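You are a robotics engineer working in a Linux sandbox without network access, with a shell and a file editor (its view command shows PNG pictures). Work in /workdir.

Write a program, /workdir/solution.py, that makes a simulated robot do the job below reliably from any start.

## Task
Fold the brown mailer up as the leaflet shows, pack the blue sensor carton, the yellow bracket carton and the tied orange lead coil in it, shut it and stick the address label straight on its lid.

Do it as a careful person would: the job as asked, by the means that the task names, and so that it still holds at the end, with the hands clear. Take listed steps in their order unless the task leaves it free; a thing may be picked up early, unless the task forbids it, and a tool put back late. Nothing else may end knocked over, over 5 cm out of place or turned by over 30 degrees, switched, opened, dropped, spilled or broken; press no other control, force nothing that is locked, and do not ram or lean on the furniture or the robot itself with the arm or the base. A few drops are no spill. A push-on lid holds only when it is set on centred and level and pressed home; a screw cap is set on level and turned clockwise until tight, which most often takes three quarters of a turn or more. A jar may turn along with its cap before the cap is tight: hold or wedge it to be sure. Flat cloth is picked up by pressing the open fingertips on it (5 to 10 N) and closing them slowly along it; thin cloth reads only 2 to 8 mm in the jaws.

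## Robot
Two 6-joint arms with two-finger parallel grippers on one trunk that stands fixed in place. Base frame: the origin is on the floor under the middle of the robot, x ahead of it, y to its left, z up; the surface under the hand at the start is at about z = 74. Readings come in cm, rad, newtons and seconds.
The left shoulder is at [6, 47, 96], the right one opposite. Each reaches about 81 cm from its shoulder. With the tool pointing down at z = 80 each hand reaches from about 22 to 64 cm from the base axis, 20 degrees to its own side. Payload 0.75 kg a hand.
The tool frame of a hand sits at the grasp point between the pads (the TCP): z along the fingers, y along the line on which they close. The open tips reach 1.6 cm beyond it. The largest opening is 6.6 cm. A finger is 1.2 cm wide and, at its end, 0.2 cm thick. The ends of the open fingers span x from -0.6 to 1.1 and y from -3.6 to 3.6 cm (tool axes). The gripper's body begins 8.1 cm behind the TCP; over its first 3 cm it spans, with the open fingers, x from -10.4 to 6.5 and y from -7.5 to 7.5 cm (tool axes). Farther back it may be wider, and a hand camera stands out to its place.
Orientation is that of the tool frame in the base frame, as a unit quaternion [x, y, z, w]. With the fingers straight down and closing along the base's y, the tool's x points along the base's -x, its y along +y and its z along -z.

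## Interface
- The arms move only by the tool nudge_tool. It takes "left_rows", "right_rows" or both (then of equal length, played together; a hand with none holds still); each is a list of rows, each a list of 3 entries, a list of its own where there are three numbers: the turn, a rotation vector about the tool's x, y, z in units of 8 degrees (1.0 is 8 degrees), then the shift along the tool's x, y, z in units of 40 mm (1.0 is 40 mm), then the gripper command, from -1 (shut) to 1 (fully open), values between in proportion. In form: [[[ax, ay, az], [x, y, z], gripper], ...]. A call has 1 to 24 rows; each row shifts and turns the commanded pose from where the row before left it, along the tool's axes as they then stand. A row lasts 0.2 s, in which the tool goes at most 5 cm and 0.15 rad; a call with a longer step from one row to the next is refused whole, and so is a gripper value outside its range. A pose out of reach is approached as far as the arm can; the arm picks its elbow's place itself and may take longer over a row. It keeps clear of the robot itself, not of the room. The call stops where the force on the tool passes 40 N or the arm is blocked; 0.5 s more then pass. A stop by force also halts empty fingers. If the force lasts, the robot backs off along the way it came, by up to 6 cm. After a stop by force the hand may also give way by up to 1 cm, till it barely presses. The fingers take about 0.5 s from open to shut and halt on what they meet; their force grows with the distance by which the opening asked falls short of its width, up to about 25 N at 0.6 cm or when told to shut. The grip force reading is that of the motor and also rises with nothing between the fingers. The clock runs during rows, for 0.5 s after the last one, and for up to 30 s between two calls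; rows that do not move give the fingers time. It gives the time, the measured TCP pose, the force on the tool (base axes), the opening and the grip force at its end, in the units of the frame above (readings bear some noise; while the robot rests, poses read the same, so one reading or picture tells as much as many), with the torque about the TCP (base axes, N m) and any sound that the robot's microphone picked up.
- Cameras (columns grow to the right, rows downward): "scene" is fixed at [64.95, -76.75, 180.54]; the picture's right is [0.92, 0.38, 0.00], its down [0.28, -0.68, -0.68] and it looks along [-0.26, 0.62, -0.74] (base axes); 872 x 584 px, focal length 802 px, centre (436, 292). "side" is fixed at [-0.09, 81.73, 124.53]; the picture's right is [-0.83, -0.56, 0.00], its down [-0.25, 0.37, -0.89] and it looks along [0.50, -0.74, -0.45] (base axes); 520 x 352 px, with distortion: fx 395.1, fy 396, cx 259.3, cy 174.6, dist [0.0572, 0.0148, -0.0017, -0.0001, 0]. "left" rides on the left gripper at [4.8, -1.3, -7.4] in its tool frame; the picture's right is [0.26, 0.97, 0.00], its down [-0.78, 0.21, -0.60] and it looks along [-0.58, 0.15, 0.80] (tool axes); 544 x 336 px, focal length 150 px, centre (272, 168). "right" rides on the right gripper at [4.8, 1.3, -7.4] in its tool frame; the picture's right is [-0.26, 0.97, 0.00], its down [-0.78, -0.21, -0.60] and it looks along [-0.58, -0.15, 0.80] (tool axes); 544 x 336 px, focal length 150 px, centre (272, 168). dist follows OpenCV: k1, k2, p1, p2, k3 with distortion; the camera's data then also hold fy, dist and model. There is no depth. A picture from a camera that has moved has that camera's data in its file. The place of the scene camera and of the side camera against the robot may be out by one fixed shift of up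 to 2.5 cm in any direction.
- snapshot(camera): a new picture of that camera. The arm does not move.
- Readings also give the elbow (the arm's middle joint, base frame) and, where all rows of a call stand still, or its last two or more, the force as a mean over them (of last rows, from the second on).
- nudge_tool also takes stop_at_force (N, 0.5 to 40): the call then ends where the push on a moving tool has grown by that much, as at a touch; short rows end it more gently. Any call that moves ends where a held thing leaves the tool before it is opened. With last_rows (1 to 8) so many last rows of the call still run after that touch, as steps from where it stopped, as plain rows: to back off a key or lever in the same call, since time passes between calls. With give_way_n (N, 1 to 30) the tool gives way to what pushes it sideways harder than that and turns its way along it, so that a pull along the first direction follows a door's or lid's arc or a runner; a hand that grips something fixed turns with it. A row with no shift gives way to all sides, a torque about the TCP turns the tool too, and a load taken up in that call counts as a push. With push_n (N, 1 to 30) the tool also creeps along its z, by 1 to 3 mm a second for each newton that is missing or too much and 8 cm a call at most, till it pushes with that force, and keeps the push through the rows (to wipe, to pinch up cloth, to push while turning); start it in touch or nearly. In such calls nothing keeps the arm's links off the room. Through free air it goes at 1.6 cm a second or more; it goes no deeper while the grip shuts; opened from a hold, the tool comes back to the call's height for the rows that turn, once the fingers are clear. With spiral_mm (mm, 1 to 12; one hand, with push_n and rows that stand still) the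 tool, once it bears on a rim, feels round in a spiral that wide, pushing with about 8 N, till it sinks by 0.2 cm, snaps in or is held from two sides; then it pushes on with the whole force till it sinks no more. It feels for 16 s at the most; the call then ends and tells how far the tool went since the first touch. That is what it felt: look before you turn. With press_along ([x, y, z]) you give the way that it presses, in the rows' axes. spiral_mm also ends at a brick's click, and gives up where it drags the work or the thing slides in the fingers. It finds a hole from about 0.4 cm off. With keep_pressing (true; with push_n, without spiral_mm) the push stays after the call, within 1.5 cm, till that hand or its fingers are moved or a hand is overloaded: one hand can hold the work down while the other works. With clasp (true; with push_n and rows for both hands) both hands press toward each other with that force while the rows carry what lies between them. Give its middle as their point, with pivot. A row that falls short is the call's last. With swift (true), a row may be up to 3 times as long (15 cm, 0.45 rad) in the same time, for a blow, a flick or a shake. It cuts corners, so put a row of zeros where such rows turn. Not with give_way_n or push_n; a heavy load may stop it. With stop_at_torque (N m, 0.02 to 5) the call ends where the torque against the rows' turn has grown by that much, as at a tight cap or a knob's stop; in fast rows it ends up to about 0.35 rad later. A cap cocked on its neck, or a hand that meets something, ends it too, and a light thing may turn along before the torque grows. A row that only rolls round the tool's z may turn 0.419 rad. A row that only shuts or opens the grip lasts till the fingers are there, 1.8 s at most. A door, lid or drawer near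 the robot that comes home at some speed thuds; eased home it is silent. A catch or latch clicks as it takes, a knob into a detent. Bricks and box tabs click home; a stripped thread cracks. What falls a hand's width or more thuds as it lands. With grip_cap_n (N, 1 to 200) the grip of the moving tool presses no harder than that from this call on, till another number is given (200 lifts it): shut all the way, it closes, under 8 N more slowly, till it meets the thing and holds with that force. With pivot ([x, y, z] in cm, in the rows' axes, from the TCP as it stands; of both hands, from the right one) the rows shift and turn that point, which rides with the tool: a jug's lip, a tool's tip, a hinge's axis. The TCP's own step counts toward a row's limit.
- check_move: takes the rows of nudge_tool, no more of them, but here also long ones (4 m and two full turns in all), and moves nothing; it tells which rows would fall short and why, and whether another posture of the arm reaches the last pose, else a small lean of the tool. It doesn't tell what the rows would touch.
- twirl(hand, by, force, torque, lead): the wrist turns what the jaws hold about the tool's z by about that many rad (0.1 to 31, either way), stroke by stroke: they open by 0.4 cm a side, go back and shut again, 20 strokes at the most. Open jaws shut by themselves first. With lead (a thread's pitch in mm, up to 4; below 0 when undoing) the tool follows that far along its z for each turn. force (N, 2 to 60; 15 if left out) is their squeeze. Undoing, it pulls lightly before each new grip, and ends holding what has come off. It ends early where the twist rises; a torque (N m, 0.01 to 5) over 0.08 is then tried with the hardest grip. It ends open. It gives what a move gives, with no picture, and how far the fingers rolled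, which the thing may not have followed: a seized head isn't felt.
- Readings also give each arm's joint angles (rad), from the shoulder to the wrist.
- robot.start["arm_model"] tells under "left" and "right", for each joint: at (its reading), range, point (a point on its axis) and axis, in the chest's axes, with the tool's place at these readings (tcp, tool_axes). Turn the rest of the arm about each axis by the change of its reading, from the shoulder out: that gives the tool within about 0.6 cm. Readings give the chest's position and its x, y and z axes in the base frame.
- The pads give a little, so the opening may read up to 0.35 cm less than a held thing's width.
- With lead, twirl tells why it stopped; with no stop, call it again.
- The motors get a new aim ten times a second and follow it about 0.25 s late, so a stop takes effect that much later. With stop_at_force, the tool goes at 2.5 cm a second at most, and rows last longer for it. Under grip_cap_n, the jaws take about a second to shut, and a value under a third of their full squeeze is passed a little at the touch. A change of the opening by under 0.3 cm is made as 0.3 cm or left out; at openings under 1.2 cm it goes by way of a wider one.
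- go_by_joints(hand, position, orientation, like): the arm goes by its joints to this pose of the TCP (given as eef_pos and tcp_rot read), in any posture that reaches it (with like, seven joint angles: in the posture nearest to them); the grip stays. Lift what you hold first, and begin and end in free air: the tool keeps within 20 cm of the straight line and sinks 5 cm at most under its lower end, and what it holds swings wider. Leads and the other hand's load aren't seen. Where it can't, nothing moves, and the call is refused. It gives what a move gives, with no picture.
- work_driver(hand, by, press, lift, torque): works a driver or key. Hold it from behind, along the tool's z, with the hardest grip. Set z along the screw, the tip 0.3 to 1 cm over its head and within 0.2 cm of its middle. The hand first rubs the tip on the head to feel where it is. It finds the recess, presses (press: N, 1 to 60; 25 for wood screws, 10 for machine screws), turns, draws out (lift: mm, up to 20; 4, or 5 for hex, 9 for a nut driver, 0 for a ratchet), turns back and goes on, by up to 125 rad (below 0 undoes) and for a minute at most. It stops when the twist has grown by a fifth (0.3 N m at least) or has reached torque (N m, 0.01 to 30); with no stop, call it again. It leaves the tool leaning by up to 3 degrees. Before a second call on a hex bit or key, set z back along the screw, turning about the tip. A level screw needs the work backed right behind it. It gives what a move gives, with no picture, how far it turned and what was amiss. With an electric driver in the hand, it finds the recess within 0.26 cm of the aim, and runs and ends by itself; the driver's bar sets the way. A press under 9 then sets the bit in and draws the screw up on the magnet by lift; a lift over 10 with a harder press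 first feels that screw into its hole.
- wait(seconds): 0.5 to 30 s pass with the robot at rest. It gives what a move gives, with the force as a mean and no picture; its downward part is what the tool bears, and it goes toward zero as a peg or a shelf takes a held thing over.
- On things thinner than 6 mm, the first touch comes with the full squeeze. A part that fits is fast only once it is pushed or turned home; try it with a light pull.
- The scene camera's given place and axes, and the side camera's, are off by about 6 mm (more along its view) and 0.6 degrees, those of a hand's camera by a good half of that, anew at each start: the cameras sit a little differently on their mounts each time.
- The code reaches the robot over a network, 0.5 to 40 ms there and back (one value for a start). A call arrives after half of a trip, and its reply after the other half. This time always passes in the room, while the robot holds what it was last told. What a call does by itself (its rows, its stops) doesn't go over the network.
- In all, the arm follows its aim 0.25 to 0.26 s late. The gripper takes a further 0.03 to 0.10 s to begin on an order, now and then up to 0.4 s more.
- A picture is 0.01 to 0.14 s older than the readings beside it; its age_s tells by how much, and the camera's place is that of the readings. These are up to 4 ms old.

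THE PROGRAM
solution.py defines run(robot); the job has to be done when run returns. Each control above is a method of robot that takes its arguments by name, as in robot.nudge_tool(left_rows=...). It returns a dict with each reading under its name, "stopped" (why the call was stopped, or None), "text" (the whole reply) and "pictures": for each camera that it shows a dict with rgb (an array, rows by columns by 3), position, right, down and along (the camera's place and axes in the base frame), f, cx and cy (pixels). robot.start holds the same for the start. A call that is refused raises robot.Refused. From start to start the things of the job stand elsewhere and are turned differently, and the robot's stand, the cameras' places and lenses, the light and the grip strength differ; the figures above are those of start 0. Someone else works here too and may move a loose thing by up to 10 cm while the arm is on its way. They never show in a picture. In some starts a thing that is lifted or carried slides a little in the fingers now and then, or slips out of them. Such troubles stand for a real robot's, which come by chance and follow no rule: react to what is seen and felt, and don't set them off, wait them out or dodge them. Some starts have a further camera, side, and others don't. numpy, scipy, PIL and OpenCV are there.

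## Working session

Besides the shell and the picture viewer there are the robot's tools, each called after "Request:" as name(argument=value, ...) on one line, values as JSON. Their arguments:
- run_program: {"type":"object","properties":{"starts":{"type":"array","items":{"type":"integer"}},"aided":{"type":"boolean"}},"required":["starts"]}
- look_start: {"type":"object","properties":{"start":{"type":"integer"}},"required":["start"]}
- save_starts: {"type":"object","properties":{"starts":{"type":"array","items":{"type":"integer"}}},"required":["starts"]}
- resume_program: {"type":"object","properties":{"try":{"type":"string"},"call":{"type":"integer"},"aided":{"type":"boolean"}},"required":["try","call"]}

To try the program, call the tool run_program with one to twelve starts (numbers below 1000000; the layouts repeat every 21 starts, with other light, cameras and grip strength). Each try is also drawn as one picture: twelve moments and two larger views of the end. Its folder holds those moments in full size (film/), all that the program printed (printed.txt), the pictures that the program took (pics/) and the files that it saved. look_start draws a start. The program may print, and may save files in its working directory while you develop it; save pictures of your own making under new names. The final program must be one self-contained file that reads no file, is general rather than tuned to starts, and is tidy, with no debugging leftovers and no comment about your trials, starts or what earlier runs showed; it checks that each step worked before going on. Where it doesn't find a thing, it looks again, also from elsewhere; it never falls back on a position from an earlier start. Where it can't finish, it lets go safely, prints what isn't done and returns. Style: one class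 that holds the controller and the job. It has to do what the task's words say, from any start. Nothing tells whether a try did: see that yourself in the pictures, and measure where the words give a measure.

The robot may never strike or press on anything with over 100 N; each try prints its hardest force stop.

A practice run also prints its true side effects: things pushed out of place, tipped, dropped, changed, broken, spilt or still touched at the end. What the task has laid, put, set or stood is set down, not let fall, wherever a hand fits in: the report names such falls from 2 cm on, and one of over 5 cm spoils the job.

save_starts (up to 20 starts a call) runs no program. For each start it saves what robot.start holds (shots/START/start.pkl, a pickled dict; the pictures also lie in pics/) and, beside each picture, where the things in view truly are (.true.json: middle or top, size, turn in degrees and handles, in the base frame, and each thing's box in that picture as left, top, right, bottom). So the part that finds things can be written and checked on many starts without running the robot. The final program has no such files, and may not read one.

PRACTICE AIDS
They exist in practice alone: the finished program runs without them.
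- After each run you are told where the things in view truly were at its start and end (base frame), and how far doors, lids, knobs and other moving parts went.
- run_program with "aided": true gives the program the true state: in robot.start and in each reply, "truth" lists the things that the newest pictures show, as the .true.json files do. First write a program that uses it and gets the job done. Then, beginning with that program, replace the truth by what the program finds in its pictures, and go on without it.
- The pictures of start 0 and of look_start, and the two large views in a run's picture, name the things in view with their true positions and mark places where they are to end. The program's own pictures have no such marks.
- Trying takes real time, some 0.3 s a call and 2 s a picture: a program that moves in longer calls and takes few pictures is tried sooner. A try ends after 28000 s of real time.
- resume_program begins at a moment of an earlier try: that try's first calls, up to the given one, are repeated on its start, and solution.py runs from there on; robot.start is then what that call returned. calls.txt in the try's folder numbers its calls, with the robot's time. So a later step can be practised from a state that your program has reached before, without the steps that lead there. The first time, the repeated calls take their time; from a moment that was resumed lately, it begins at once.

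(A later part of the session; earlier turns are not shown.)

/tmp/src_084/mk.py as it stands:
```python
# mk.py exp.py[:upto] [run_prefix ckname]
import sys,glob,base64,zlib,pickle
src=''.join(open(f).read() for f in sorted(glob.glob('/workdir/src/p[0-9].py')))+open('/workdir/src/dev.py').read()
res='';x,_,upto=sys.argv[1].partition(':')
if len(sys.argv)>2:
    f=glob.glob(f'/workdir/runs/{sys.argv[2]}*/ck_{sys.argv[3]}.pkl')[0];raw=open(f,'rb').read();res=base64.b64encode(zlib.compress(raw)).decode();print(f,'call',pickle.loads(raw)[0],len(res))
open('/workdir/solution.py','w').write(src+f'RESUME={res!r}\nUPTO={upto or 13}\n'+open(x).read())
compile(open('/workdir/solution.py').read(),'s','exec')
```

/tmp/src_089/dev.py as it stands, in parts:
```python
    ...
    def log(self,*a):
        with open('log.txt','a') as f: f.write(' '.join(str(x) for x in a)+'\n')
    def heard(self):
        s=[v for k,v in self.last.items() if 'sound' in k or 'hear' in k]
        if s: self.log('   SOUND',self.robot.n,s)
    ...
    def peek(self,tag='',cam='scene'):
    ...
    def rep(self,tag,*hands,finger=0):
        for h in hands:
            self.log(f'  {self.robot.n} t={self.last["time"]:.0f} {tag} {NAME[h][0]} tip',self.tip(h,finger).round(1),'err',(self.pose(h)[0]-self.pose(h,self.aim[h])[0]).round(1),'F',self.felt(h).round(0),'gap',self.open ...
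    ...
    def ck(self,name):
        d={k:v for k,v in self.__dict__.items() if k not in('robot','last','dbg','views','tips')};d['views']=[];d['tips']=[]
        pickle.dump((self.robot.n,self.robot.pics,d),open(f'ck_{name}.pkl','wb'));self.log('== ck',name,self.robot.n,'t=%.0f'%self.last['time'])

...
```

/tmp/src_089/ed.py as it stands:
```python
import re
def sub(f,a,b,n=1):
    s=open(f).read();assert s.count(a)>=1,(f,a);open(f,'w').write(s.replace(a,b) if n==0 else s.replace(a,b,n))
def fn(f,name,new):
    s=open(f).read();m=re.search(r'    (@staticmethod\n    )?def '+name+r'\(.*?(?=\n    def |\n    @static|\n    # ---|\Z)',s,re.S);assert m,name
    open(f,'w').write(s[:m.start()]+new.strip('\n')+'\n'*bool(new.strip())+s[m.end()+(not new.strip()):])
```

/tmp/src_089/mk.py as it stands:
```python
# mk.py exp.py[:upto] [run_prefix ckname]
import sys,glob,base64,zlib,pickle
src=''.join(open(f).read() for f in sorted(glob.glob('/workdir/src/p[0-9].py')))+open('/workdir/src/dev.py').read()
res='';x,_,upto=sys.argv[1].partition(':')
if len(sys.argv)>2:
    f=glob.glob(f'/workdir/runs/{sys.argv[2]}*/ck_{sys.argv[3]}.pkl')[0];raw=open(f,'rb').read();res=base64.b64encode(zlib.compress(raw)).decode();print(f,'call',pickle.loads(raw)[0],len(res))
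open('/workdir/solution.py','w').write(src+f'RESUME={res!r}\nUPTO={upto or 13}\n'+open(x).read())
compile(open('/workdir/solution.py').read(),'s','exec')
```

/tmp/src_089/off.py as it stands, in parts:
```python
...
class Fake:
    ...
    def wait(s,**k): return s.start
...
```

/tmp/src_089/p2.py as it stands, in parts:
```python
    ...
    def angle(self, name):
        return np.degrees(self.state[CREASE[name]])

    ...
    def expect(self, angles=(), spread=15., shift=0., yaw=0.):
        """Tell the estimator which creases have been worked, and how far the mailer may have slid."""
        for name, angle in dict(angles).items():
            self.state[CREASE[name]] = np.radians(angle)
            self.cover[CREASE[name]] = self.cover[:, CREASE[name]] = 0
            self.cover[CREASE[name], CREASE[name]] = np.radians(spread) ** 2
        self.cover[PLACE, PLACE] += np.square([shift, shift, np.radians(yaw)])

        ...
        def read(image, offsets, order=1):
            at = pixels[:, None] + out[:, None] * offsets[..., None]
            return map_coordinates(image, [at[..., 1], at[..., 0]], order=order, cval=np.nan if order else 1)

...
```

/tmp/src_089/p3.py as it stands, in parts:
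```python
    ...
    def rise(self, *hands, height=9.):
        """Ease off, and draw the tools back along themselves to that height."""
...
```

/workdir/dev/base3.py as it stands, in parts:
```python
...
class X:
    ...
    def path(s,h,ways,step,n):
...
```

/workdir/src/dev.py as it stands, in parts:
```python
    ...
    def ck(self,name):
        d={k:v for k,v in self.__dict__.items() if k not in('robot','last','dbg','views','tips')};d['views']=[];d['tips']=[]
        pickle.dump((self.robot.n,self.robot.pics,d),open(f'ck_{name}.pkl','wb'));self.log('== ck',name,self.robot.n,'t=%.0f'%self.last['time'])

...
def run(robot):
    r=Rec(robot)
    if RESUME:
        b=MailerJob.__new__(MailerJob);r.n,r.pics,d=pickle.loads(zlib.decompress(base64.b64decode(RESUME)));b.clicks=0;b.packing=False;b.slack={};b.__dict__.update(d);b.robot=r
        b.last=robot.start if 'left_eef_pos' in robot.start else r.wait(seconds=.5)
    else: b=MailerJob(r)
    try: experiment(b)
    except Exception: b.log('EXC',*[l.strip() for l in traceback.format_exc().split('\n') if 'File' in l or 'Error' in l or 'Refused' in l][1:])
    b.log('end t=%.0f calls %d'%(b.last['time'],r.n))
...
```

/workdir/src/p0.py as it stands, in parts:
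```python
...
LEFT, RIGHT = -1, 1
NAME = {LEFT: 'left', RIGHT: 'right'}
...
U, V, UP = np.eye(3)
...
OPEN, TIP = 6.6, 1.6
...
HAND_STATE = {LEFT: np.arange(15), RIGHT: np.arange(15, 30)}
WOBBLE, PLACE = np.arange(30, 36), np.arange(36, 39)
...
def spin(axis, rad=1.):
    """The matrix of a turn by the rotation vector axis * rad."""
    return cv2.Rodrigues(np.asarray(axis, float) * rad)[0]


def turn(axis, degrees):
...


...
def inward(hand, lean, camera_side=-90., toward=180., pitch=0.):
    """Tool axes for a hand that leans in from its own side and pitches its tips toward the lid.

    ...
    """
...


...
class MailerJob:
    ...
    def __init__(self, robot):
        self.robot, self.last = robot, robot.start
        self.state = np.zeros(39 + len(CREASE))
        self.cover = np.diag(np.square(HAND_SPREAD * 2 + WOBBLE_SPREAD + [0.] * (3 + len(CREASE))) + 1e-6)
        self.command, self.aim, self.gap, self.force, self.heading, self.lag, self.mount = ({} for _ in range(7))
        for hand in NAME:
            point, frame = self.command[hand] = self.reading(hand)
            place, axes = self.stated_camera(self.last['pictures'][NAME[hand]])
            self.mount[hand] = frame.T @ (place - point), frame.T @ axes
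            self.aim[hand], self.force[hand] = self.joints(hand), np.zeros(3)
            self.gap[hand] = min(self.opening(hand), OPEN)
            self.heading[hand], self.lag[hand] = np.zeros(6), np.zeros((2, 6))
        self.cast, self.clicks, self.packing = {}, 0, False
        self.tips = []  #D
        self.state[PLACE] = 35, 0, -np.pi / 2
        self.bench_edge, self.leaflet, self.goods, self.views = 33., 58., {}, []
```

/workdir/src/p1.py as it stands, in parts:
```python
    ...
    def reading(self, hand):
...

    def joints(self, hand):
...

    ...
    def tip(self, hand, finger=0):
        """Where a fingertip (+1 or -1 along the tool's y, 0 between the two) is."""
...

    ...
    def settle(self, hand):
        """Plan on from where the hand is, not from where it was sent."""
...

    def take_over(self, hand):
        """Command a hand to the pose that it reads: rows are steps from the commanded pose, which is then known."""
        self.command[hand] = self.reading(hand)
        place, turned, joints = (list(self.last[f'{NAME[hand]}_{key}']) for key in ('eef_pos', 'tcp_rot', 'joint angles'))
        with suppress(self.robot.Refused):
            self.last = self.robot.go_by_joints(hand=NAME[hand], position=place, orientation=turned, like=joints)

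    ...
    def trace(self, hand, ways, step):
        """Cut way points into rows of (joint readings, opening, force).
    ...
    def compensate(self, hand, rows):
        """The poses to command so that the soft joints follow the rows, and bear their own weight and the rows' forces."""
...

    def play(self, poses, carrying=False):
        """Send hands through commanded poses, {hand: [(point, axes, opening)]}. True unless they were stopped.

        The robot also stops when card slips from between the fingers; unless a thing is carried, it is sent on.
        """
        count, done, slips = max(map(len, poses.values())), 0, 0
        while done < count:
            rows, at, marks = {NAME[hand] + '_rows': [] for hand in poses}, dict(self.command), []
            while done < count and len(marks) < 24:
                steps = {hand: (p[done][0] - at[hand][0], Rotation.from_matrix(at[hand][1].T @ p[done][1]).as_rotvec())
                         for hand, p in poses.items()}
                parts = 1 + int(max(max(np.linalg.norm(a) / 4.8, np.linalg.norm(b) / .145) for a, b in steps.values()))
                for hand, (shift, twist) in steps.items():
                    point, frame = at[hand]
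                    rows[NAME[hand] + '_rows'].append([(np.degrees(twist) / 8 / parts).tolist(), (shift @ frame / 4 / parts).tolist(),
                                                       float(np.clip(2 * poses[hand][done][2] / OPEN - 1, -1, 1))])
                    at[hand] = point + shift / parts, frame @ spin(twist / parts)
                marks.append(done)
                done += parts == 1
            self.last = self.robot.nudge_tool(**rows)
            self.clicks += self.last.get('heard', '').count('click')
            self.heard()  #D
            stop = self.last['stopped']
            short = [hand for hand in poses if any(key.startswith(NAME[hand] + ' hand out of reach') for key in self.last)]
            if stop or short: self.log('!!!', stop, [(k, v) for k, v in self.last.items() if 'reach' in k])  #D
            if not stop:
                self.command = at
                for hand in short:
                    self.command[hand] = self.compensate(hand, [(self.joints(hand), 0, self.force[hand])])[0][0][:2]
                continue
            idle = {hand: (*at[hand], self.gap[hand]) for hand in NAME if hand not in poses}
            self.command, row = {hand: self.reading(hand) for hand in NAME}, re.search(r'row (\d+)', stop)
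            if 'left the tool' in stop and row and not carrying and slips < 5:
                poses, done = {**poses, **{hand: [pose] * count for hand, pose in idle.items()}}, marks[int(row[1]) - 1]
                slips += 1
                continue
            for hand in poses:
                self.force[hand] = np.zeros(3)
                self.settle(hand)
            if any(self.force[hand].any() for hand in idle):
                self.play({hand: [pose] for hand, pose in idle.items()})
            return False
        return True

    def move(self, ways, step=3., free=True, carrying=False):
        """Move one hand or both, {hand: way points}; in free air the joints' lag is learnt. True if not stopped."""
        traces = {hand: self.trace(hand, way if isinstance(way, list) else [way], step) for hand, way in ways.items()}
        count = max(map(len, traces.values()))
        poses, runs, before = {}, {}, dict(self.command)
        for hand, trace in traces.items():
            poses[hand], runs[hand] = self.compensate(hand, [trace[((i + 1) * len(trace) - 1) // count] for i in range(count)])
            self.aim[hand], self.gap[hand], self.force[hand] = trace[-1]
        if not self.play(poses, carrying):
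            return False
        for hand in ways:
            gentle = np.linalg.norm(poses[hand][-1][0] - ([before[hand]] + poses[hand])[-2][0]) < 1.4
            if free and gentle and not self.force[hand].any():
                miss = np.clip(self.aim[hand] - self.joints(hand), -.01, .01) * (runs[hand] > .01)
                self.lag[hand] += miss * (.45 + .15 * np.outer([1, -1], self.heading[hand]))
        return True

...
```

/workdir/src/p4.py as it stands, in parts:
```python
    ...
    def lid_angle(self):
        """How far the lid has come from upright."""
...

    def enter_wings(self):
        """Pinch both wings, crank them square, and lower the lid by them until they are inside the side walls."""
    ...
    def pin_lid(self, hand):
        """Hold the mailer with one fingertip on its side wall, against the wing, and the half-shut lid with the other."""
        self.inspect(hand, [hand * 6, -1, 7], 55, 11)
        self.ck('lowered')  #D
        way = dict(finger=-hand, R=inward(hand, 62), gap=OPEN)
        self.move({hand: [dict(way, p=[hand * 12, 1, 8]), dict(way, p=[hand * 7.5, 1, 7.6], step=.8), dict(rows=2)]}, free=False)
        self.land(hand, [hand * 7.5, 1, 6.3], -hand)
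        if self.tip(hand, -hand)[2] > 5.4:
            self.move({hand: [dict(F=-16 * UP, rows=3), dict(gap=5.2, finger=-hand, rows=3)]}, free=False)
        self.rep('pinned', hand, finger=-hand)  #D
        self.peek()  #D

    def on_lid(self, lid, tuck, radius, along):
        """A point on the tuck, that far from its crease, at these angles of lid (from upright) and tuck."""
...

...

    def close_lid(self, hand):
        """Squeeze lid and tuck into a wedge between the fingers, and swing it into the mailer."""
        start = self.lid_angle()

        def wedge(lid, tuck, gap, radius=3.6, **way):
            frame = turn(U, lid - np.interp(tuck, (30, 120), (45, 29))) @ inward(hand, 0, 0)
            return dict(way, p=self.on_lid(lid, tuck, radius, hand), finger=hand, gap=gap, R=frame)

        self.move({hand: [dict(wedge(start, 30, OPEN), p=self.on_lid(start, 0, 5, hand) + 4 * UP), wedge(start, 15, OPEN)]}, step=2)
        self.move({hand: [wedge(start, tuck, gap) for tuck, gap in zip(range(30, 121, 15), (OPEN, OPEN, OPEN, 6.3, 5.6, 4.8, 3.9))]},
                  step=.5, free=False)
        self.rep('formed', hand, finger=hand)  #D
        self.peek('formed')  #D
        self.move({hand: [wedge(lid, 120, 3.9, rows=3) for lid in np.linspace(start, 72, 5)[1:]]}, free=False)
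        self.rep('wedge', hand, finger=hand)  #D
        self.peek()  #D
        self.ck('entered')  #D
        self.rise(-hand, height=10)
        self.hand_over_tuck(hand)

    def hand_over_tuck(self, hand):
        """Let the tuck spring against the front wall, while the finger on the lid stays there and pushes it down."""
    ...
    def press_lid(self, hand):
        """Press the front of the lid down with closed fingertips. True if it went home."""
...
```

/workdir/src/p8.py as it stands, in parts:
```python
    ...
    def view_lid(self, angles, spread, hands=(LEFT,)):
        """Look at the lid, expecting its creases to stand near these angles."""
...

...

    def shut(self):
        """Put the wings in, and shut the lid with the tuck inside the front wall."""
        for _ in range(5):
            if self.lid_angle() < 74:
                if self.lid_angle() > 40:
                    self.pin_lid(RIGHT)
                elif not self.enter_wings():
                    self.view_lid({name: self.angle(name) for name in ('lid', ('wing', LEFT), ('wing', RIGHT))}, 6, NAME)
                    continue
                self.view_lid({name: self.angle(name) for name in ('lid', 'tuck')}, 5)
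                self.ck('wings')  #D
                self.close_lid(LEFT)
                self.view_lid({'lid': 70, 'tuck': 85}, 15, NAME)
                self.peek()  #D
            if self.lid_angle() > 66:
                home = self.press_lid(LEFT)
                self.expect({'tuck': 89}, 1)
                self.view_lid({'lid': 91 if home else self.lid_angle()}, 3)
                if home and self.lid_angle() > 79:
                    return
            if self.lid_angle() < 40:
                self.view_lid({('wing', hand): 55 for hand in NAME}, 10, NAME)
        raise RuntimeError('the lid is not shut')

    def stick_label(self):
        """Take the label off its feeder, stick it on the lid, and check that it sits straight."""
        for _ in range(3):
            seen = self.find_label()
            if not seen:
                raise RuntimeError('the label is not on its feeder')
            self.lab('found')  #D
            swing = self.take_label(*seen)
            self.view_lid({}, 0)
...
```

```bash
cd /workdir/src; cat > /tmp/e1.py <<'EOF'
exec(open('/workdir/src/ed.py').read())
fn('p1.py','take_over','''
    def resting_pose(self, hand, force=np.zeros(3)):
        """The pose to command so that a hand stays where it is."""
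        return self.compensate(hand, [(self.joints(hand), 0, force)])[0][0][:2]

    def take_over(self, hand):
        """Give a hand its pose outright: rows are steps from the commanded pose, which is then known again."""
        point, frame = self.resting_pose(hand)
        with suppress(self.robot.Refused):
            self.last = self.robot.go_by_joints(hand=NAME[hand], position=point.tolist(), like=list(self.last[NAME[hand] + '_joint angles']),
                                                orientation=Rotation.from_matrix(frame).as_quat().tolist())
            self.log('   took over', hand, self.last['stopped'], (self.reading(hand)[0] - point).round(2))  #D
            if not self.last['stopped']:
                self.command[hand], self.unsure = (point, frame), self.unsure - {hand}
''')
fn('p1.py','play','''
    def play(self, poses, carrying=False):
        """Send hands through commanded poses, {hand: [(point, axes, opening)]}. True unless they were stopped.

        A call also ends at a row that falls short, and when card slips from between the fingers; unless a thing
        is carried, the hands are then sent on.
        """
        count, done, slips = max(map(len, poses.values())), 0, 0
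        while done < count:
            rows, at, marks = {NAME[hand] + '_rows': [] for hand in poses}, dict(self.command), []
            while done < count and len(marks) < 24:
                steps = {hand: (p[done][0] - at[hand][0], Rotation.from_matrix(at[hand][1].T @ p[done][1]).as_rotvec())
                         for hand, p in poses.items()}
                parts = 1 + int(max(max(np.linalg.norm(a) / 4.8, np.linalg.norm(b) / .145) for a, b in steps.values()))
                for hand, (shift, twist) in steps.items():
                    point, frame = at[hand]
                    rows[NAME[hand] + '_rows'].append([(np.degrees(twist) / 8 / parts).tolist(), (shift @ frame / 4 / parts).tolist(),
                                                       float(np.clip(2 * poses[hand][done][2] / OPEN - 1, -1, 1))])
                    at[hand] = point + shift / parts, frame @ spin(twist / parts)
                marks.append((done, dict(at)))
                done += parts == 1
            self.last = self.robot.nudge_tool(**rows)
            self.clicks += self.last.get('heard', '').count('click')
            self.heard()  #D
            stop = self.last['stopped']
            short = {hand: text for hand in poses for key, text in self.last.items() if key.startswith(NAME[hand] + ' hand out of reach')}
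            if stop or short: self.log('!!!', self.robot.n, stop, short)  #D
            row = re.search(r'row (\\d+)', stop or ' '.join(short.values()))
            reached, at = marks[min(int(row[1]), len(marks)) - 1 if row else -1]
            if not stop:
                self.command = {**at, **{hand: self.resting_pose(hand, self.force[hand]) for hand in short}}
                done, self.unsure = reached + 1 if short else done, self.unsure | set(short)
                continue
            idle = {hand: (*at[hand], self.gap[hand]) for hand in NAME if hand not in poses}
            self.command, self.unsure = {hand: self.reading(hand) for hand in NAME}, set(NAME)
            if 'left the tool' in stop and not carrying and slips < 5:
                poses, done, slips = {**poses, **{hand: [pose] * count for hand, pose in idle.items()}}, reached, slips + 1
                continue
            for hand in poses:
                self.force[hand] = np.zeros(3)
                self.settle(hand)
            if any(self.force[hand].any() for hand in idle):
                self.play({hand: [pose] for hand, pose in idle.items()})
            return False
        return True
''')
sub('p1.py','''        traces = {hand: self.trace(''','''        for hand in self.unsure & set(ways):
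            if free and not self.force[hand].any() and self.tip(hand)[2] > 7:
                self.take_over(hand)
        traces = {hand: self.trace(''')
sub('p1.py','''if free and gentle and not self.force[hand].any():''','''if free and gentle and not self.force[hand].any() and hand not in self.unsure:''')
sub('p8.py','''        for hand in NAME:
            self.take_over(hand)
''','')
sub('p0.py','''self.cast, self.clicks, self.packing = {}, 0, False''','''self.unsure, self.cast, self.clicks, self.packing = set(NAME), {}, 0, False''')
sub('dev.py','b.slack={};','b.unsure=set();')
sub('dev.py',"        pickle.dump((self.robot.n,self.robot.pics,d),open(","        while os.path.exists(f'ck_{name}.pkl'): name+='2'\n        pickle.dump((self.robot.n,self.robot.pics,d),open(")

fn('p4.py','close_lid','''
    def lift_lid(self, hand):
        """Hook a finger under the end of the tuck, and lift a lid that stands too low for the tuck to clear the front wall."""
        start, tuck = self.lid_angle(), self.angle('tuck')

        def hook(lid, along, under, **way):
            return dict(way, p=self.on_lid(lid, tuck, 1.4, hand * along) - under * UP, finger=-hand, gap=OPEN, R=inward(hand, 64))

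        self.move({hand: [hook(start, 12, -1.3), hook(start, 9.5, .8), hook(start, 6.2, 2.3, step=1)]})
        self.move({hand: [hook(lid, 6.2, .8, F=UP) for lid in np.linspace(start, 48, 5)]}, step=.5, free=False)
        self.last = self.robot.wait(seconds=2)
        self.rep('lifted', hand, finger=-hand)  #D
        self.peek('lifted')  #D
        self.move({hand: [hook(48, 6.2, 1.8, F=[0, 0, 0], rows=2), hook(48, 10, 0), hook(48, 12, -3)]}, step=1.5, free=False)
        self.expect({'lid': 52}, 5)

    def close_lid(self, hand):
        """Push the tuck under the lid with one finger, shut the other on the lid, and swing this wedge into the mailer."""
        start = self.lid_angle()

        def wedge(lid, tuck, gap=OPEN, radius=3.6, push=0., **way):
            frame = turn(U, lid - np.interp(tuck, (30, 120), (45, 29))) @ inward(hand, 0, 0)
            return dict(way, p=self.on_lid(lid, tuck, radius, hand), finger=hand, gap=gap, R=frame, F=turn(U, lid + tuck) @ (-push * V))

        self.move({hand: [dict(wedge(start, 30), p=self.on_lid(start, 0, 5, hand) + 4 * UP), wedge(start, 15)]}, step=2)
        sweep = zip(range(30, 121, 15), (3.6, 3.7, 3.8, 4, 4.2, 4.2, 4), (0, .5, 1, 1.5, 2, 2.5, 2.5))
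        self.move({hand: [wedge(start, tuck, OPEN, radius, push) for tuck, radius, push in sweep] + [wedge(start, 126, 3.7, push=2.5)]},
                  step=.5, free=False)
        self.rep('formed', hand, finger=hand)  #D
        self.peek('formed')  #D
        self.move({hand: [wedge(lid, 126, 3.7, push=2, rows=3) for lid in np.linspace(start, 72, 5)[1:]]}, free=False)
        self.rep('wedge', hand, finger=hand)  #D
        self.peek()  #D
        self.ck('entered')  #D
        self.rise(-hand, height=10)
        self.hand_over_tuck(hand)
''')
sub('p4.py','F=-16 * UP','F=-22 * UP')
fn('p8.py','shut','''
    def shut(self):
        """Put the wings in, and shut the lid with the tuck inside the front wall."""
        for _ in range(7):
            home = False
            if self.lid_angle() + self.angle('tuck') > 150:
                home = self.press_lid(LEFT)
            elif self.ready_lid():
                self.view_lid({name: self.angle(name) for name in ('lid', 'tuck')}, 5)
                self.ck('wings')  #D
                self.close_lid(LEFT)
            else:
                self.view_lid({name: self.angle(name) for name in ('lid', ('wing', LEFT), ('wing', RIGHT))}, 6, NAME)
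                continue
            self.view_lid({'lid': 70, 'tuck': 85}, 15, NAME)
            self.peek()  #D
            if home and self.lid_angle() > 79:
                self.expect({'lid': 91, 'tuck': 89}, 2)
                return
            if self.lid_angle() < 40:
                self.view_lid({('wing', hand): 55 for hand in NAME}, 10, NAME)
        raise RuntimeError('the lid is not shut')

    def ready_lid(self):
        """Bring the lid to half shut, its wings inside and the mailer held. False if the wings could not be gripped."""
        if self.lid_angle() < 40:
            return self.enter_wings()
        self.pin_lid(RIGHT)
        if self.lid_angle() > 55:
            self.lift_lid(LEFT)
        return True
''')
EOF
python3 /tmp/e1.py; grep -n "resting_pose\|compensate" p*.py; cat > xw.py <<'EOF'
def experiment(b):
    b.quiet=1;hand=LEFT
    b.state[PLACE[0]]+=DV;b.state[HAND_STATE[LEFT][8]]-=DZ
    start=b.lid_angle()
    def wedge(lid, tuck, gap=OPEN, radius=3.6, push=0., **way):
        frame = turn(U, lid - np.interp(tuck, (30, 120), (45, 29))) @ inward(hand, 0, 0)
        return dict(way, p=b.on_lid(lid, tuck, radius, hand), finger=hand, gap=gap, R=frame, F=turn(U, lid + tuck) @ (-push * V))
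    def r(t):
        b.rep(t,hand,finger=hand);b.peek()
    b.move({hand: [dict(wedge(start, 30), p=b.on_lid(start, 0, 5, hand) + 4 * UP), wedge(start, 15)]}, step=2);r('in')
    sweep = zip(range(30, 121, 15), (3.6, 3.7, 3.8, 4, 4.2, 4.2, 4), (0, .5, 1, 1.5, 2, 2.5, 2.5))
    for w in [wedge(start, tuck, OPEN, radius, push) for tuck, radius, push in sweep] + [wedge(start, 126, 3.7, push=2.5)]:
        b.move({hand: [w]},step=.5, free=False);r('w')
    for lid in np.linspace(start, 72, 5)[1:]:
        b.move({hand: [wedge(lid, 126, 3.7, push=2, rows=3)]}, free=False);r('l%d'%lid)
    b.rise(-hand, height=10);b.hand_over_tuck(hand);b.peek()
DV,DZ=0,0
EOF
python3 mk.py xw.py 090_start51 wings
```

```text
p1.py:51:    def resting_pose(self, hand, force=np.zeros(3)):
p1.py:53:        return self.compensate(hand, [(self.joints(hand), 0, force)])[0][0][:2]
p1.py:57:        point, frame = self.resting_pose(hand)
p1.py:108:    def compensate(self, hand, rows):
p1.py:154:                self.command = {**at, **{hand: self.resting_pose(hand, self.force[hand]) for hand in short}}
p1.py:179:            poses[hand], runs[hand] = self.compensate(hand, [trace[((i + 1) * len(trace) - 1) // count] for i in range(count)])
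/workdir/runs/090_start51/ck_wings.pkl call 420 28984
```

Request:
resume_program(try="090_start51", call=420, aided=true)

```text
start 51: the program ran to its end; ended at 765 s after 33 calls; force stops 0; side effects: none; picture: runs/091_start51/film.png
truly, at the start (base frame, cm): brown mailer middle [32.3, -4.0, 74.1], turned -114.0 degrees; blue sensor carton middle [31.6, 21.5, 74.9], turned -28.0 degrees; brown mailer inside top [32.6, -4.2, 74.3], turned -114.0 degrees; yellow bracket carton middle [51.6, 22.8, 74.9], turned 116.0 degrees; tied orange lead coil middle [28.8, 35.4, 74.8], turned -8.0 degrees; address label middle [42.0, -32.5, 81.5], turned -91.0 degrees; brown mailer front wall middle [24.5, -0.6, 74.1], turned to 0.0 degrees (shut 90.0, open 0.0); brown mailer right front ear middle [19.9, -11.1, 74.1], turned to -0.0 degrees (shut 90.0, open 0.0); brown mailer right outer wall middle [27.3, -15.2, 74.1], turned to -0.0 degrees (shut 90.0, open 0.0); brown mailer back wall middle [40.1, -7.5, 74.1], turned to -0.0 degrees (shut 90.0, open 0.0); brown mailer right wall top middle [26.0, -18.2, 74.1], turned to 0.0 degrees (shut 90.0, open 0.0); brown mailer left front ear middle [29.2, 9.9, 74.1], turned to -0.0 degrees (shut 90.0, open 0.0); brown mailer left inner wall middle [39.8, 13.1, 74.1], turned to 0.0 degrees (shut 90.0, open 0.0); brown mailer left wall top middle [38.5, 10.2, 74.1], turned to 0.0 degrees (shut 90.0, open 0.0); brown mailer right back ear middle [35.4, -17.9, 74.1], turned to 0.0 degrees (shut 90.0, open 0.0); brown mailer left outer wall middle [37.2, 7.2, 74.1], turned to -0.0 degrees (shut 90.0, open 0.0)
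truly, at the end (base frame, cm): brown mailer middle [40.7, 2.7, 74.1], turned -93.0 degrees; blue sensor carton middle [41.7, 8.3, 75.2], turned 176.0 degrees; brown mailer inside top [41.1, 2.7, 74.3], turned -93.0 degrees; yellow bracket carton middle [42.5, 3.5, 75.2], turned 178.0 degrees; tied orange lead coil middle [39.3, -2.2, 75.1], turned 139.0 degrees; address label middle [42.0, -32.5, 81.5], turned -91.0 degrees; brown mailer right wall top middle [40.2, -6.3, 79.9], turned to 94.0 degrees (shut 90.0, open 0.0); brown mailer right lid wing middle [40.1, -5.5, 78.2], turned to 88.7 degrees (shut 90.0, open 0.0); brown mailer right outer wall middle [40.2, -6.6, 77.1], turned to 89.5 degrees (shut 90.0, open 0.0); brown mailer right inner wall middle [40.3, -5.9, 77.1], turned to 85.3 degrees (shut 90.0, open 0.0); brown mailer right back ear middle [43.3, -6.4, 76.9], turned to 89.5 degrees (shut 90.0, open 0.0); brown mailer right front ear middle [37.0, -6.1, 76.9], turned to 89.5 degrees (shut 90.0, open 0.0); brown mailer tuck flap middle [35.3, 3.0, 78.0], turned to 94.0 degrees (shut 90.0, open 0.0); brown mailer lid middle [40.8, 2.7, 80.3], turned to 85.3 degrees (shut 90.0, open 0.0); brown mailer front wall middle [35.1, 3.0, 77.0], turned to 89.3 degrees (shut 90.0, open 0.0); brown mailer left wall top middle [41.2, 11.7, 80.0], turned to 80.7 degrees (shut 90.0, open 0.0)
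truly, parts that move: brown mailer front wall turns from 90 (shut) to 0 (open) degrees: 0 at the start, -0.2 to 89.5 on the way, 89.3 at the end; brown mailer right front ear turns from 90 (shut) to 0 (open) degrees: -0 at the start, -30.3 to 150.3 on the way, 89.5 at the end; brown mailer right outer wall turns from 90 (shut) to 0 (open) degrees: -0 at the start, -4.8 to 90.5 on the way, 89.5 at the end; brown mailer back wall turns from 90 (shut) to 0 (open) degrees: -0 at the start, -0 to 160.7 on the way, 91.3 at the end; brown mailer right wall top turns from 90 (shut) to 0 (open) degrees: 0 at the start, -0.3 to 98.2 on the way, 94 at the end; brown mailer left front ear turns from 90 (shut) to 0 (open) degrees: -0 at the start, -44.5 to 150.7 on the way, 89.5 at the end; brown mailer left inner wall turns from 90 (shut) to 0 (open) degrees: 0 at the start, 0 to 110.8 on the way, 98.6 at the end; brown mailer left wall top turns from 90 (shut) to 0 (open) degrees: 0 at the start, -0.4 to 98.7 on the way, 80.7 at the end
```

```bash
cd /workdir; cat > W <<'EOF'
#!/bin/bash
d=$(ls -d /workdir/runs/* | tail -1); echo $d
grep -v -E "^==|look" $d/log.txt | sed -E 's/^ +[0-9]+ t=[0-9]+ //; s/ #[0-9]+ pic[0-9]+ +//; s/ wing[LR]=(8[6-9]|9[0-9])//g' | awk '/ tip /{if(p)print p; p=$0; next}{print p " | " $0; p=""}END{if(p)print p}' | cut -c1-${1:-170}
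EOF
chmod +x W; ./W
```

```text
/workdir/runs/091_start51
in l tip [-1.1 -6.4 14.4] err [-0.1 -0.2  0.1] F [-0. -0.  1.] gap 6.58 0.1 | TRUE [39.5, 2.7] -89.0  lid=49 tuck=36
w l tip [-1.1 -6.6 13.4] err [-0.1 -0.1  0. ] F [0. 1. 1.] gap 6.58 0.1 | TRUE [39.5, 2.7] -89.0  lid=49 tuck=36
w l tip [-1.2 -6.7 12.4] err [-0.2 -0.2 -0.1] F [ 5.  4. -2.] gap 6.58 0.1 | TRUE [39.5, 2.7] -89.0  lid=50 tuck=46
w l tip [-1.2 -6.6 11.5] err [-0.2 -0.2  0. ] F [ 5.  4. -0.] gap 6.6 0.2 | TRUE [39.5, 2.7] -89.0  lid=50 tuck=59
w l tip [-1.1 -6.2 10.6] err [-0.2 -0.1  0.1] F [1. 0. 4.] gap 6.6 0.0 | TRUE [39.5, 2.7] -89.0  lid=50 tuck=74
w l tip [-1.  -5.6  9.9] err [-0.  -0.1  0.4] F [ 1. -3.  4.] gap 6.6 0.8 | TRUE [39.5, 2.7] -89.0  lid=50 tuck=86
w l tip [-1.  -4.6  9.2] err [-0.  -0.   0.2] F [ 2. -1.  4.] gap 6.6 0.2 | TRUE [39.5, 2.7] -89.0  lid=51 tuck=106
w l tip [-1.  -3.6  9. ] err [-0.  -0.1  0.1] F [-5. -5.  0.] gap 6.6 0.2 | TRUE [39.5, 2.7] -89.0  lid=51 tuck=120
w l tip [-1.2 -2.6  9.4] err [-0.2  0.5  0.2] F [ 7.  1. -0.] gap 3.74 2.1 | TRUE [40.8, 2.6] -95.0  lid=52 tuck=114
l56 l tip [-1.2 -2.9  9. ] err [-0.2  0.5  0.6] F [5. 0. 1.] gap 3.7 1.4 | TRUE [40.8, 2.6] -95.0  lid=54 tuck=112
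l61 l tip [-1.2 -3.1  8.2] err [-0.2  0.4  0.6] F [ 3. -0.  4.] gap 3.72 1.2 | TRUE [40.8, 2.6] -95.0  lid=59 tuck=112
l66 l tip [-1.2 -3.2  7.3] err [-0.2  0.4  0.5] F [-1. -1.  5.] gap 3.7 1.2 | TRUE [40.8, 2.6] -95.0  lid=63 tuck=113
l72 l tip [-1.1 -3.2  6.4] err [-0.2  0.4  0.5] F [-0. -3.  6.] gap 3.7 1.4 | TRUE [40.8, 2.6] -95.0  lid=68 tuck=115
down l tip [-1.4 -1.2  6.7] err [-0.2 -0.  -0. ] F [1. 2. 4.] gap 6.03 0.7 | down TRUE [40.8, 2.7] -93.0  lid=84 tuck=95
 | TRUE [40.7, 2.7] -93.0  lid=85 tuck=94
 | end t=765 calls 453
```

```bash
cd /workdir/src; cat > /tmp/e1.py <<'EOF'
exec(open('/workdir/src/ed.py').read())
sub('p4.py','''        sweep = zip(range(30, 121, 15), (3.6, 3.7, 3.8, 4, 4.2, 4.2, 4), (0, .5, 1, 1.5, 2, 2.5, 2.5))
        self.move({hand: [wedge(start, tuck, OPEN, radius, push) for tuck, radius, push in sweep] + [wedge(start, 126, 3.7, push=2.5)]},
                  step=.5, free=False)
''','''        sweep = zip(range(30, 121, 15), (3.6, 3.7, 3.8, 4, 4.2, 4.2, 4), (0, .5, 1, 1.5, 2, 2.5, 2.5))
        self.move({hand: [wedge(start, tuck, OPEN, radius, push) for tuck, radius, push in sweep]}, step=.5, free=False)
        self.rep('swept', hand, finger=hand)  #D
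        self.peek('swept')  #D
        self.move({hand: wedge(start, 120, 3.9, push=2, rows=9)}, free=False)
''')
sub('p4.py','wedge(lid, 126, 3.7, push=2, rows=3)','wedge(lid, 120, 3.9, push=1.5, rows=3)')
EOF
python3 /tmp/e1.py; cat > xw.py <<'EOF'
def experiment(b):
    b.quiet=1;hand=LEFT
    b.state[HAND_STATE[LEFT][6]]-=DV;b.state[HAND_STATE[LEFT][8]]-=DZ
    b.close_lid(hand);b.peek()
EOF
cat > /workdir/X <<'EOF'
#!/bin/bash
# X exp.py "assignments" run ck
cd /workdir/src; (cat $1; echo "$2") > /tmp/xx.py; python3 mk.py /tmp/xx.py $3 $4
EOF
chmod +x /workdir/X; /workdir/X xw.py "DV,DZ=-1,-1" 090_start51 wings
```

```text
/workdir/runs/090_start51/ck_wings.pkl call 420 28984
```

Request:
resume_program(try="090_start51", call=420, aided=true)

```text
start 51: the program ran to its end; ended at 761 s after 12 calls; force stops 0; side effects: none; picture: runs/092_start51/film.png
truly, at the start (base frame, cm): brown mailer middle [32.3, -4.0, 74.1], turned -114.0 degrees; blue sensor carton middle [31.6, 21.5, 74.9], turned -28.0 degrees; brown mailer inside top [32.6, -4.2, 74.3], turned -114.0 degrees; yellow bracket carton middle [51.6, 22.8, 74.9], turned 116.0 degrees; tied orange lead coil middle [28.8, 35.4, 74.8], turned -8.0 degrees; address label middle [42.0, -32.5, 81.5], turned -91.0 degrees; brown mailer front wall middle [24.5, -0.6, 74.1], turned to 0.0 degrees (shut 90.0, open 0.0); brown mailer right front ear middle [19.9, -11.1, 74.1], turned to -0.0 degrees (shut 90.0, open 0.0); brown mailer right outer wall middle [27.3, -15.2, 74.1], turned to -0.0 degrees (shut 90.0, open 0.0); brown mailer back wall middle [40.1, -7.5, 74.1], turned to -0.0 degrees (shut 90.0, open 0.0); brown mailer right wall top middle [26.0, -18.2, 74.1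], turned to 0.0 degrees (shut 90.0, open 0.0); brown mailer left front ear middle [29.2, 9.9, 74.1], turned to -0.0 degrees (shut 90.0, open 0.0); brown mailer left inner wall middle [39.8, 13.1, 74.1], turned to 0.0 degrees (shut 90.0, open 0.0); brown mailer left wall top middle [38.5, 10.2, 74.1], turned to 0.0 degrees (shut 90.0, open 0.0); brown mailer right back ear middle [35.4, -17.9, 74.1], turned to 0.0 degrees (shut 90.0, open 0.0); brown mailer left outer wall middle [37.2, 7.2, 74.1], turned to -0.0 degrees (shut 90.0, open 0.0)
truly, at the end (base frame, cm): brown mailer middle [39.0, 2.9, 74.1], turned -89.0 degrees; yellow bracket carton middle [40.9, 3.8, 75.2], turned -179.0 degrees; tied orange lead coil middle [37.9, -2.1, 75.1], turned 143.0 degrees; address label middle [42.0, -32.5, 81.5], turned -91.0 degrees; brown mailer right wall top middle [39.2, -6.1, 79.9], turned to 93.9 degrees (shut 90.0, open 0.0); brown mailer right lid wing middle [39.1, -5.3, 77.7], turned to 88.9 degrees (shut 90.0, open 0.0); brown mailer right outer wall middle [39.2, -6.4, 77.1], turned to 89.5 degrees (shut 90.0, open 0.0); brown mailer right inner wall middle [39.2, -5.7, 77.1], turned to 85.4 degrees (shut 90.0, open 0.0); brown mailer lid middle [39.0, 2.9, 79.8], turned to 90.0 degrees (shut 90.0, open 0.0); brown mailer tuck flap middle [33.6, 2.8, 77.1], turned to 89.6 degrees (shut 90.0, open 0.0); brown mailer left wall top middle [38.8, 11.9, 80.0], turned to 80.8 degrees (shut 90.0, open 0.0); brown mailer front wall middle [33.3, 2.8, 77.0], turned to 89.1 degrees (shut 90.0, open 0.0); brown mailer left lid wing middle [38.8, 11.2, 77.7], turned to 88.9 degrees (shut 90.0, open 0.0); brown mailer left inner wall middle [38.8, 11.6, 77.2], turned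 to 98.4 degrees (shut 90.0, open 0.0); brown mailer left outer wall middle [38.8, 12.3, 77.1], turned to 89.6 degrees (shut 90.0, open 0.0); brown mailer back wall middle [44.6, 3.0, 77.1], turned to 91.3 degrees (shut 90.0, open 0.0)
truly, parts that move: brown mailer front wall turns from 90 (shut) to 0 (open) degrees: 0 at the start, 0 to 89.6 on the way, 89.1 at the end; brown mailer right front ear turns from 90 (shut) to 0 (open) degrees: -0 at the start, -0 to -0 on the way, -0 at the end; brown mailer right outer wall turns from 90 (shut) to 0 (open) degrees: -0 at the start, -0 to 90.4 on the way, 89.5 at the end; brown mailer back wall turns from 90 (shut) to 0 (open) degrees: -0 at the start, -0 to 91.3 on the way, 91.3 at the end; brown mailer right wall top turns from 90 (shut) to 0 (open) degrees: 0 at the start, 0 to 94.1 on the way, 93.9 at the end; brown mailer left front ear turns from 90 (shut) to 0 (open) degrees: -0 at the start, -0 to 89.5 on the way, 89.5 at the end; brown mailer left inner wall turns from 90 (shut) to 0 (open) degrees: 0 at the start, 0 to 98.6 on the way, 98.4 at the end; brown mailer left wall top turns from 90 (shut) to 0 (open) degrees: 0 at the start, 0 to 80.8 on the way, 80.8 at the end
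```

```bash
cd /workdir; ./W; ./X xw.py "DV,DZ=-.8,.9" 090_start51 wings
```

```text
/workdir/runs/092_start51
swept l tip [-1.2 -3.5  9.1] err [-0.2  0.   0.2] F [ 1. -3.  2.] gap 6.6 0.6 | swept TRUE [39.5, 2.7] -89.0  lid=51 tuck=113
formed l tip [-1.3 -2.5  9.8] err [-0.3  0.9  0.5] F [5. 2. 1.] gap 3.78 2.5 | formed TRUE [39.6, 2.8] -89.0  lid=51 tuck=121
wedge l tip [-1.3 -3.3  6.5] err [-0.3  0.7  0.6] F [0. 1. 5.] gap 3.89 3.4 | TRUE [39.6, 2.8] -89.0  lid=71 tuck=120
down l tip [-1.5 -1.2  7. ] err [-0.3  0.   0.1] F [1. 2. 6.] gap 6.03 1.0 | down TRUE [39.0, 2.9] -89.0  lid=89 tuck=91
 | TRUE [39.0, 2.9] -89.0  lid=90 tuck=90
 | end t=761 calls 432
/workdir/runs/090_start51/ck_wings.pkl call 420 28984
```

Request:
resume_program(try="090_start51", call=420, aided=true)

```text
start 51: the program ran to its end; ended at 761 s after 12 calls; force stops 0; side effects: none; picture: runs/093_start51/film.png
truly, at the start (base frame, cm): brown mailer middle [32.3, -4.0, 74.1], turned -114.0 degrees; blue sensor carton middle [31.6, 21.5, 74.9], turned -28.0 degrees; brown mailer inside top [32.6, -4.2, 74.3], turned -114.0 degrees; yellow bracket carton middle [51.6, 22.8, 74.9], turned 116.0 degrees; tied orange lead coil middle [28.8, 35.4, 74.8], turned -8.0 degrees; address label middle [42.0, -32.5, 81.5], turned -91.0 degrees; brown mailer front wall middle [24.5, -0.6, 74.1], turned to 0.0 degrees (shut 90.0, open 0.0); brown mailer right front ear middle [19.9, -11.1, 74.1], turned to -0.0 degrees (shut 90.0, open 0.0); brown mailer right outer wall middle [27.3, -15.2, 74.1], turned to -0.0 degrees (shut 90.0, open 0.0); brown mailer back wall middle [40.1, -7.5, 74.1], turned to -0.0 degrees (shut 90.0, open 0.0); brown mailer right wall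 top middle [26.0, -18.2, 74.1], turned to 0.0 degrees (shut 90.0, open 0.0); brown mailer left front ear middle [29.2, 9.9, 74.1], turned to -0.0 degrees (shut 90.0, open 0.0); brown mailer left inner wall middle [39.8, 13.1, 74.1], turned to 0.0 degrees (shut 90.0, open 0.0); brown mailer left wall top middle [38.5, 10.2, 74.1], turned to 0.0 degrees (shut 90.0, open 0.0); brown mailer right back ear middle [35.4, -17.9, 74.1], turned to 0.0 degrees (shut 90.0, open 0.0); brown mailer left outer wall middle [37.2, 7.2, 74.1], turned to -0.0 degrees (shut 90.0, open 0.0)
truly, at the end (base frame, cm): brown mailer middle [40.7, 2.6, 74.1], turned -94.0 degrees; yellow bracket carton middle [42.5, 3.3, 75.2], turned 176.0 degrees; tied orange lead coil middle [39.1, -2.3, 75.1], turned 138.0 degrees; address label middle [42.0, -32.5, 81.5], turned -91.0 degrees; brown mailer right lid wing middle [39.7, -5.6, 80.9], turned to 88.1 degrees (shut 90.0, open 0.0); brown mailer right wall top middle [40.0, -6.4, 79.9], turned to 94.0 degrees (shut 90.0, open 0.0); brown mailer tuck flap middle [34.3, 3.1, 84.4], turned to 53.6 degrees (shut 90.0, open 0.0); brown mailer right outer wall middle [40.0, -6.7, 77.1], turned to 89.5 degrees (shut 90.0, open 0.0); brown mailer right inner wall middle [40.0, -6.0, 77.1], turned to 85.3 degrees (shut 90.0, open 0.0); brown mailer lid middle [41.4, 2.6, 82.7], turned to 58.9 degrees (shut 90.0, open 0.0); brown mailer front wall middle [35.0, 3.0, 77.0], turned to 90.2 degrees (shut 90.0, open 0.0); brown mailer left lid wing middle [40.9, 10.9, 80.9], turned to 88.1 degrees (shut 90.0, open 0.0); brown mailer left wall top middle [41.3, 11.6, 80.0], turned to 80.7 degrees (shut 90.0, open 0.0); brown mailer left front ear middle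 [38.2, 11.8, 76.9], turned to 89.5 degrees (shut 90.0, open 0.0); brown mailer left inner wall middle [41.3, 11.2, 77.2], turned to 98.5 degrees (shut 90.0, open 0.0); brown mailer left outer wall middle [41.3, 12.0, 77.1], turned to 89.6 degrees (shut 90.0, open 0.0)
truly, parts that move: brown mailer front wall turns from 90 (shut) to 0 (open) degrees: 0 at the start, 0 to 90.2 on the way, 90.2 at the end; brown mailer right front ear turns from 90 (shut) to 0 (open) degrees: -0 at the start, -0 to -0 on the way, -0 at the end; brown mailer right outer wall turns from 90 (shut) to 0 (open) degrees: -0 at the start, -0 to 90.4 on the way, 89.5 at the end; brown mailer back wall turns from 90 (shut) to 0 (open) degrees: -0 at the start, -0 to 91.3 on the way, 91.3 at the end; brown mailer right wall top turns from 90 (shut) to 0 (open) degrees: 0 at the start, 0 to 94 on the way, 94 at the end; brown mailer left front ear turns from 90 (shut) to 0 (open) degrees: -0 at the start, -0 to 89.5 on the way, 89.5 at the end; brown mailer left inner wall turns from 90 (shut) to 0 (open) degrees: 0 at the start, 0 to 98.6 on the way, 98.5 at the end; brown mailer left wall top turns from 90 (shut) to 0 (open) degrees: 0 at the start, 0 to 80.7 on the way, 80.7 at the end
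```

```bash
cd /workdir; ./W; ./X xw.py "DV,DZ=.7,0" 090_start51 wings
```

```text
/workdir/runs/093_start51
swept l tip [-1.1 -3.9  8.8] err [-0.1 -0.3 -0.1] F [ 0. -5.  2.] gap 6.6 0.6 | swept TRUE [39.8, 2.8] -90.0  lid=50 tuck=98
formed l tip [-1.1 -3.4  9.5] err [-0.2  0.1  0.2] F [ 4.  0. -1.] gap 3.96 1.2 | formed TRUE [40.3, 2.8] -93.0  lid=50 tuck=91
wedge l tip [-0.9 -4.1  6.3] err [ 0.  -0.   0.5] F [-0. -3.  6.] gap 4.03 3.2 | TRUE [40.3, 2.8] -93.0  lid=63 tuck=97
down l tip [-1.1 -2.   6.2] err [-0.2 -0.2 -0.1] F [1. 1. 4.] gap 6.03 0.5 | down TRUE [40.7, 2.6] -94.0  lid=82 tuck=54
 | TRUE [40.7, 2.6] -94.0  lid=59 tuck=54
 | end t=761 calls 432
/workdir/runs/090_start51/ck_wings.pkl call 420 28984
```

Request:
resume_program(try="090_start51", call=420, aided=true)

```text
start 51: the program ran to its end; ended at 761 s after 12 calls; force stops 0; side effects: none; picture: runs/094_start51/film.png
truly, at the start (base frame, cm): brown mailer middle [32.3, -4.0, 74.1], turned -114.0 degrees; blue sensor carton middle [31.6, 21.5, 74.9], turned -28.0 degrees; brown mailer inside top [32.6, -4.2, 74.3], turned -114.0 degrees; yellow bracket carton middle [51.6, 22.8, 74.9], turned 116.0 degrees; tied orange lead coil middle [28.8, 35.4, 74.8], turned -8.0 degrees; address label middle [42.0, -32.5, 81.5], turned -91.0 degrees; brown mailer front wall middle [24.5, -0.6, 74.1], turned to 0.0 degrees (shut 90.0, open 0.0); brown mailer right front ear middle [19.9, -11.1, 74.1], turned to -0.0 degrees (shut 90.0, open 0.0); brown mailer right outer wall middle [27.3, -15.2, 74.1], turned to -0.0 degrees (shut 90.0, open 0.0); brown mailer back wall middle [40.1, -7.5, 74.1], turned to -0.0 degrees (shut 90.0, open 0.0); brown mailer right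 wall top middle [26.0, -18.2, 74.1], turned to 0.0 degrees (shut 90.0, open 0.0); brown mailer left front ear middle [29.2, 9.9, 74.1], turned to -0.0 degrees (shut 90.0, open 0.0); brown mailer left inner wall middle [39.8, 13.1, 74.1], turned to 0.0 degrees (shut 90.0, open 0.0); brown mailer left wall top middle [38.5, 10.2, 74.1], turned to 0.0 degrees (shut 90.0, open 0.0); brown mailer right back ear middle [35.4, -17.9, 74.1], turned to 0.0 degrees (shut 90.0, open 0.0); brown mailer left outer wall middle [37.2, 7.2, 74.1], turned to -0.0 degrees (shut 90.0, open 0.0)
truly, at the end (base frame, cm): brown mailer middle [39.6, 2.8, 74.1], turned -90.0 degrees; yellow bracket carton middle [41.5, 3.6, 75.2], turned -180.0 degrees; tied orange lead coil middle [38.4, -2.2, 75.1], turned 142.0 degrees; address label middle [42.0, -32.5, 81.5], turned -91.0 degrees; brown mailer right wall top middle [39.6, -6.2, 79.9], turned to 93.6 degrees (shut 90.0, open 0.0); brown mailer right lid wing middle [39.3, -5.5, 78.4], turned to 88.7 degrees (shut 90.0, open 0.0); brown mailer right outer wall middle [39.6, -6.6, 77.1], turned to 89.5 degrees (shut 90.0, open 0.0); brown mailer right inner wall middle [39.6, -5.9, 77.1], turned to 85.7 degrees (shut 90.0, open 0.0); brown mailer lid middle [39.6, 2.8, 80.5], turned to 83.2 degrees (shut 90.0, open 0.0); brown mailer tuck flap middle [34.2, 2.8, 78.4], turned to 95.7 degrees (shut 90.0, open 0.0); brown mailer left wall top middle [39.6, 11.8, 80.0], turned to 80.6 degrees (shut 90.0, open 0.0); brown mailer front wall middle [33.9, 2.8, 77.0], turned to 89.4 degrees (shut 90.0, open 0.0); brown mailer left lid wing middle [39.4, 11.0, 78.4], turned to 88.7 degrees (shut 90.0, open 0.0); brown mailer left inner wall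 middle [39.6, 11.4, 77.2], turned to 98.6 degrees (shut 90.0, open 0.0); brown mailer left outer wall middle [39.6, 12.1, 77.1], turned to 89.6 degrees (shut 90.0, open 0.0); label feeder middle [46.3, -32.6, 77.7], turned -91.0 degrees
truly, parts that move: brown mailer front wall turns from 90 (shut) to 0 (open) degrees: 0 at the start, 0 to 89.5 on the way, 89.4 at the end; brown mailer right front ear turns from 90 (shut) to 0 (open) degrees: -0 at the start, -0 to -0 on the way, -0 at the end; brown mailer right outer wall turns from 90 (shut) to 0 (open) degrees: -0 at the start, -0 to 90.4 on the way, 89.5 at the end; brown mailer back wall turns from 90 (shut) to 0 (open) degrees: -0 at the start, -0 to -0 on the way, -0 at the end; brown mailer right wall top turns from 90 (shut) to 0 (open) degrees: 0 at the start, 0 to 93.7 on the way, 93.6 at the end; brown mailer left front ear turns from 90 (shut) to 0 (open) degrees: -0 at the start, -0 to 89.5 on the way, 89.5 at the end; brown mailer left inner wall turns from 90 (shut) to 0 (open) degrees: 0 at the start, 0 to 98.6 on the way, 98.6 at the end; brown mailer left wall top turns from 90 (shut) to 0 (open) degrees: 0 at the start, 0 to 80.6 on the way, 80.6 at the end
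```

```bash
cd /workdir; ./W
```

```text
/workdir/runs/094_start51
swept l tip [-1.1 -3.7  9. ] err [-0.1 -0.2  0.1] F [-0. -5.  3.] gap 6.6 0.6 | swept TRUE [39.6, 2.7] -89.0  lid=52 tuck=130
formed l tip [-1.1 -3.4  9.1] err [-0.2  0.1 -0.1] F [ 6.  1. -2.] gap 3.94 1.7 | formed TRUE [39.8, 2.8] -90.0  lid=51 tuck=130
wedge l tip [-1.  -3.7  6.3] err [-0.1  0.3  0.5] F [-1. -2.  6.] gap 3.94 2.4 | TRUE [39.8, 2.8] -90.0  lid=62 tuck=130
down l tip [-1.2 -1.4  6.8] err [-0.1  0.   0.1] F [2. 2. 4.] gap 6.09 0.9 | down TRUE [39.6, 2.8] -90.0  lid=82 tuck=96
 | TRUE [39.6, 2.8] -90.0  lid=83 tuck=96
 | end t=761 calls 432
```

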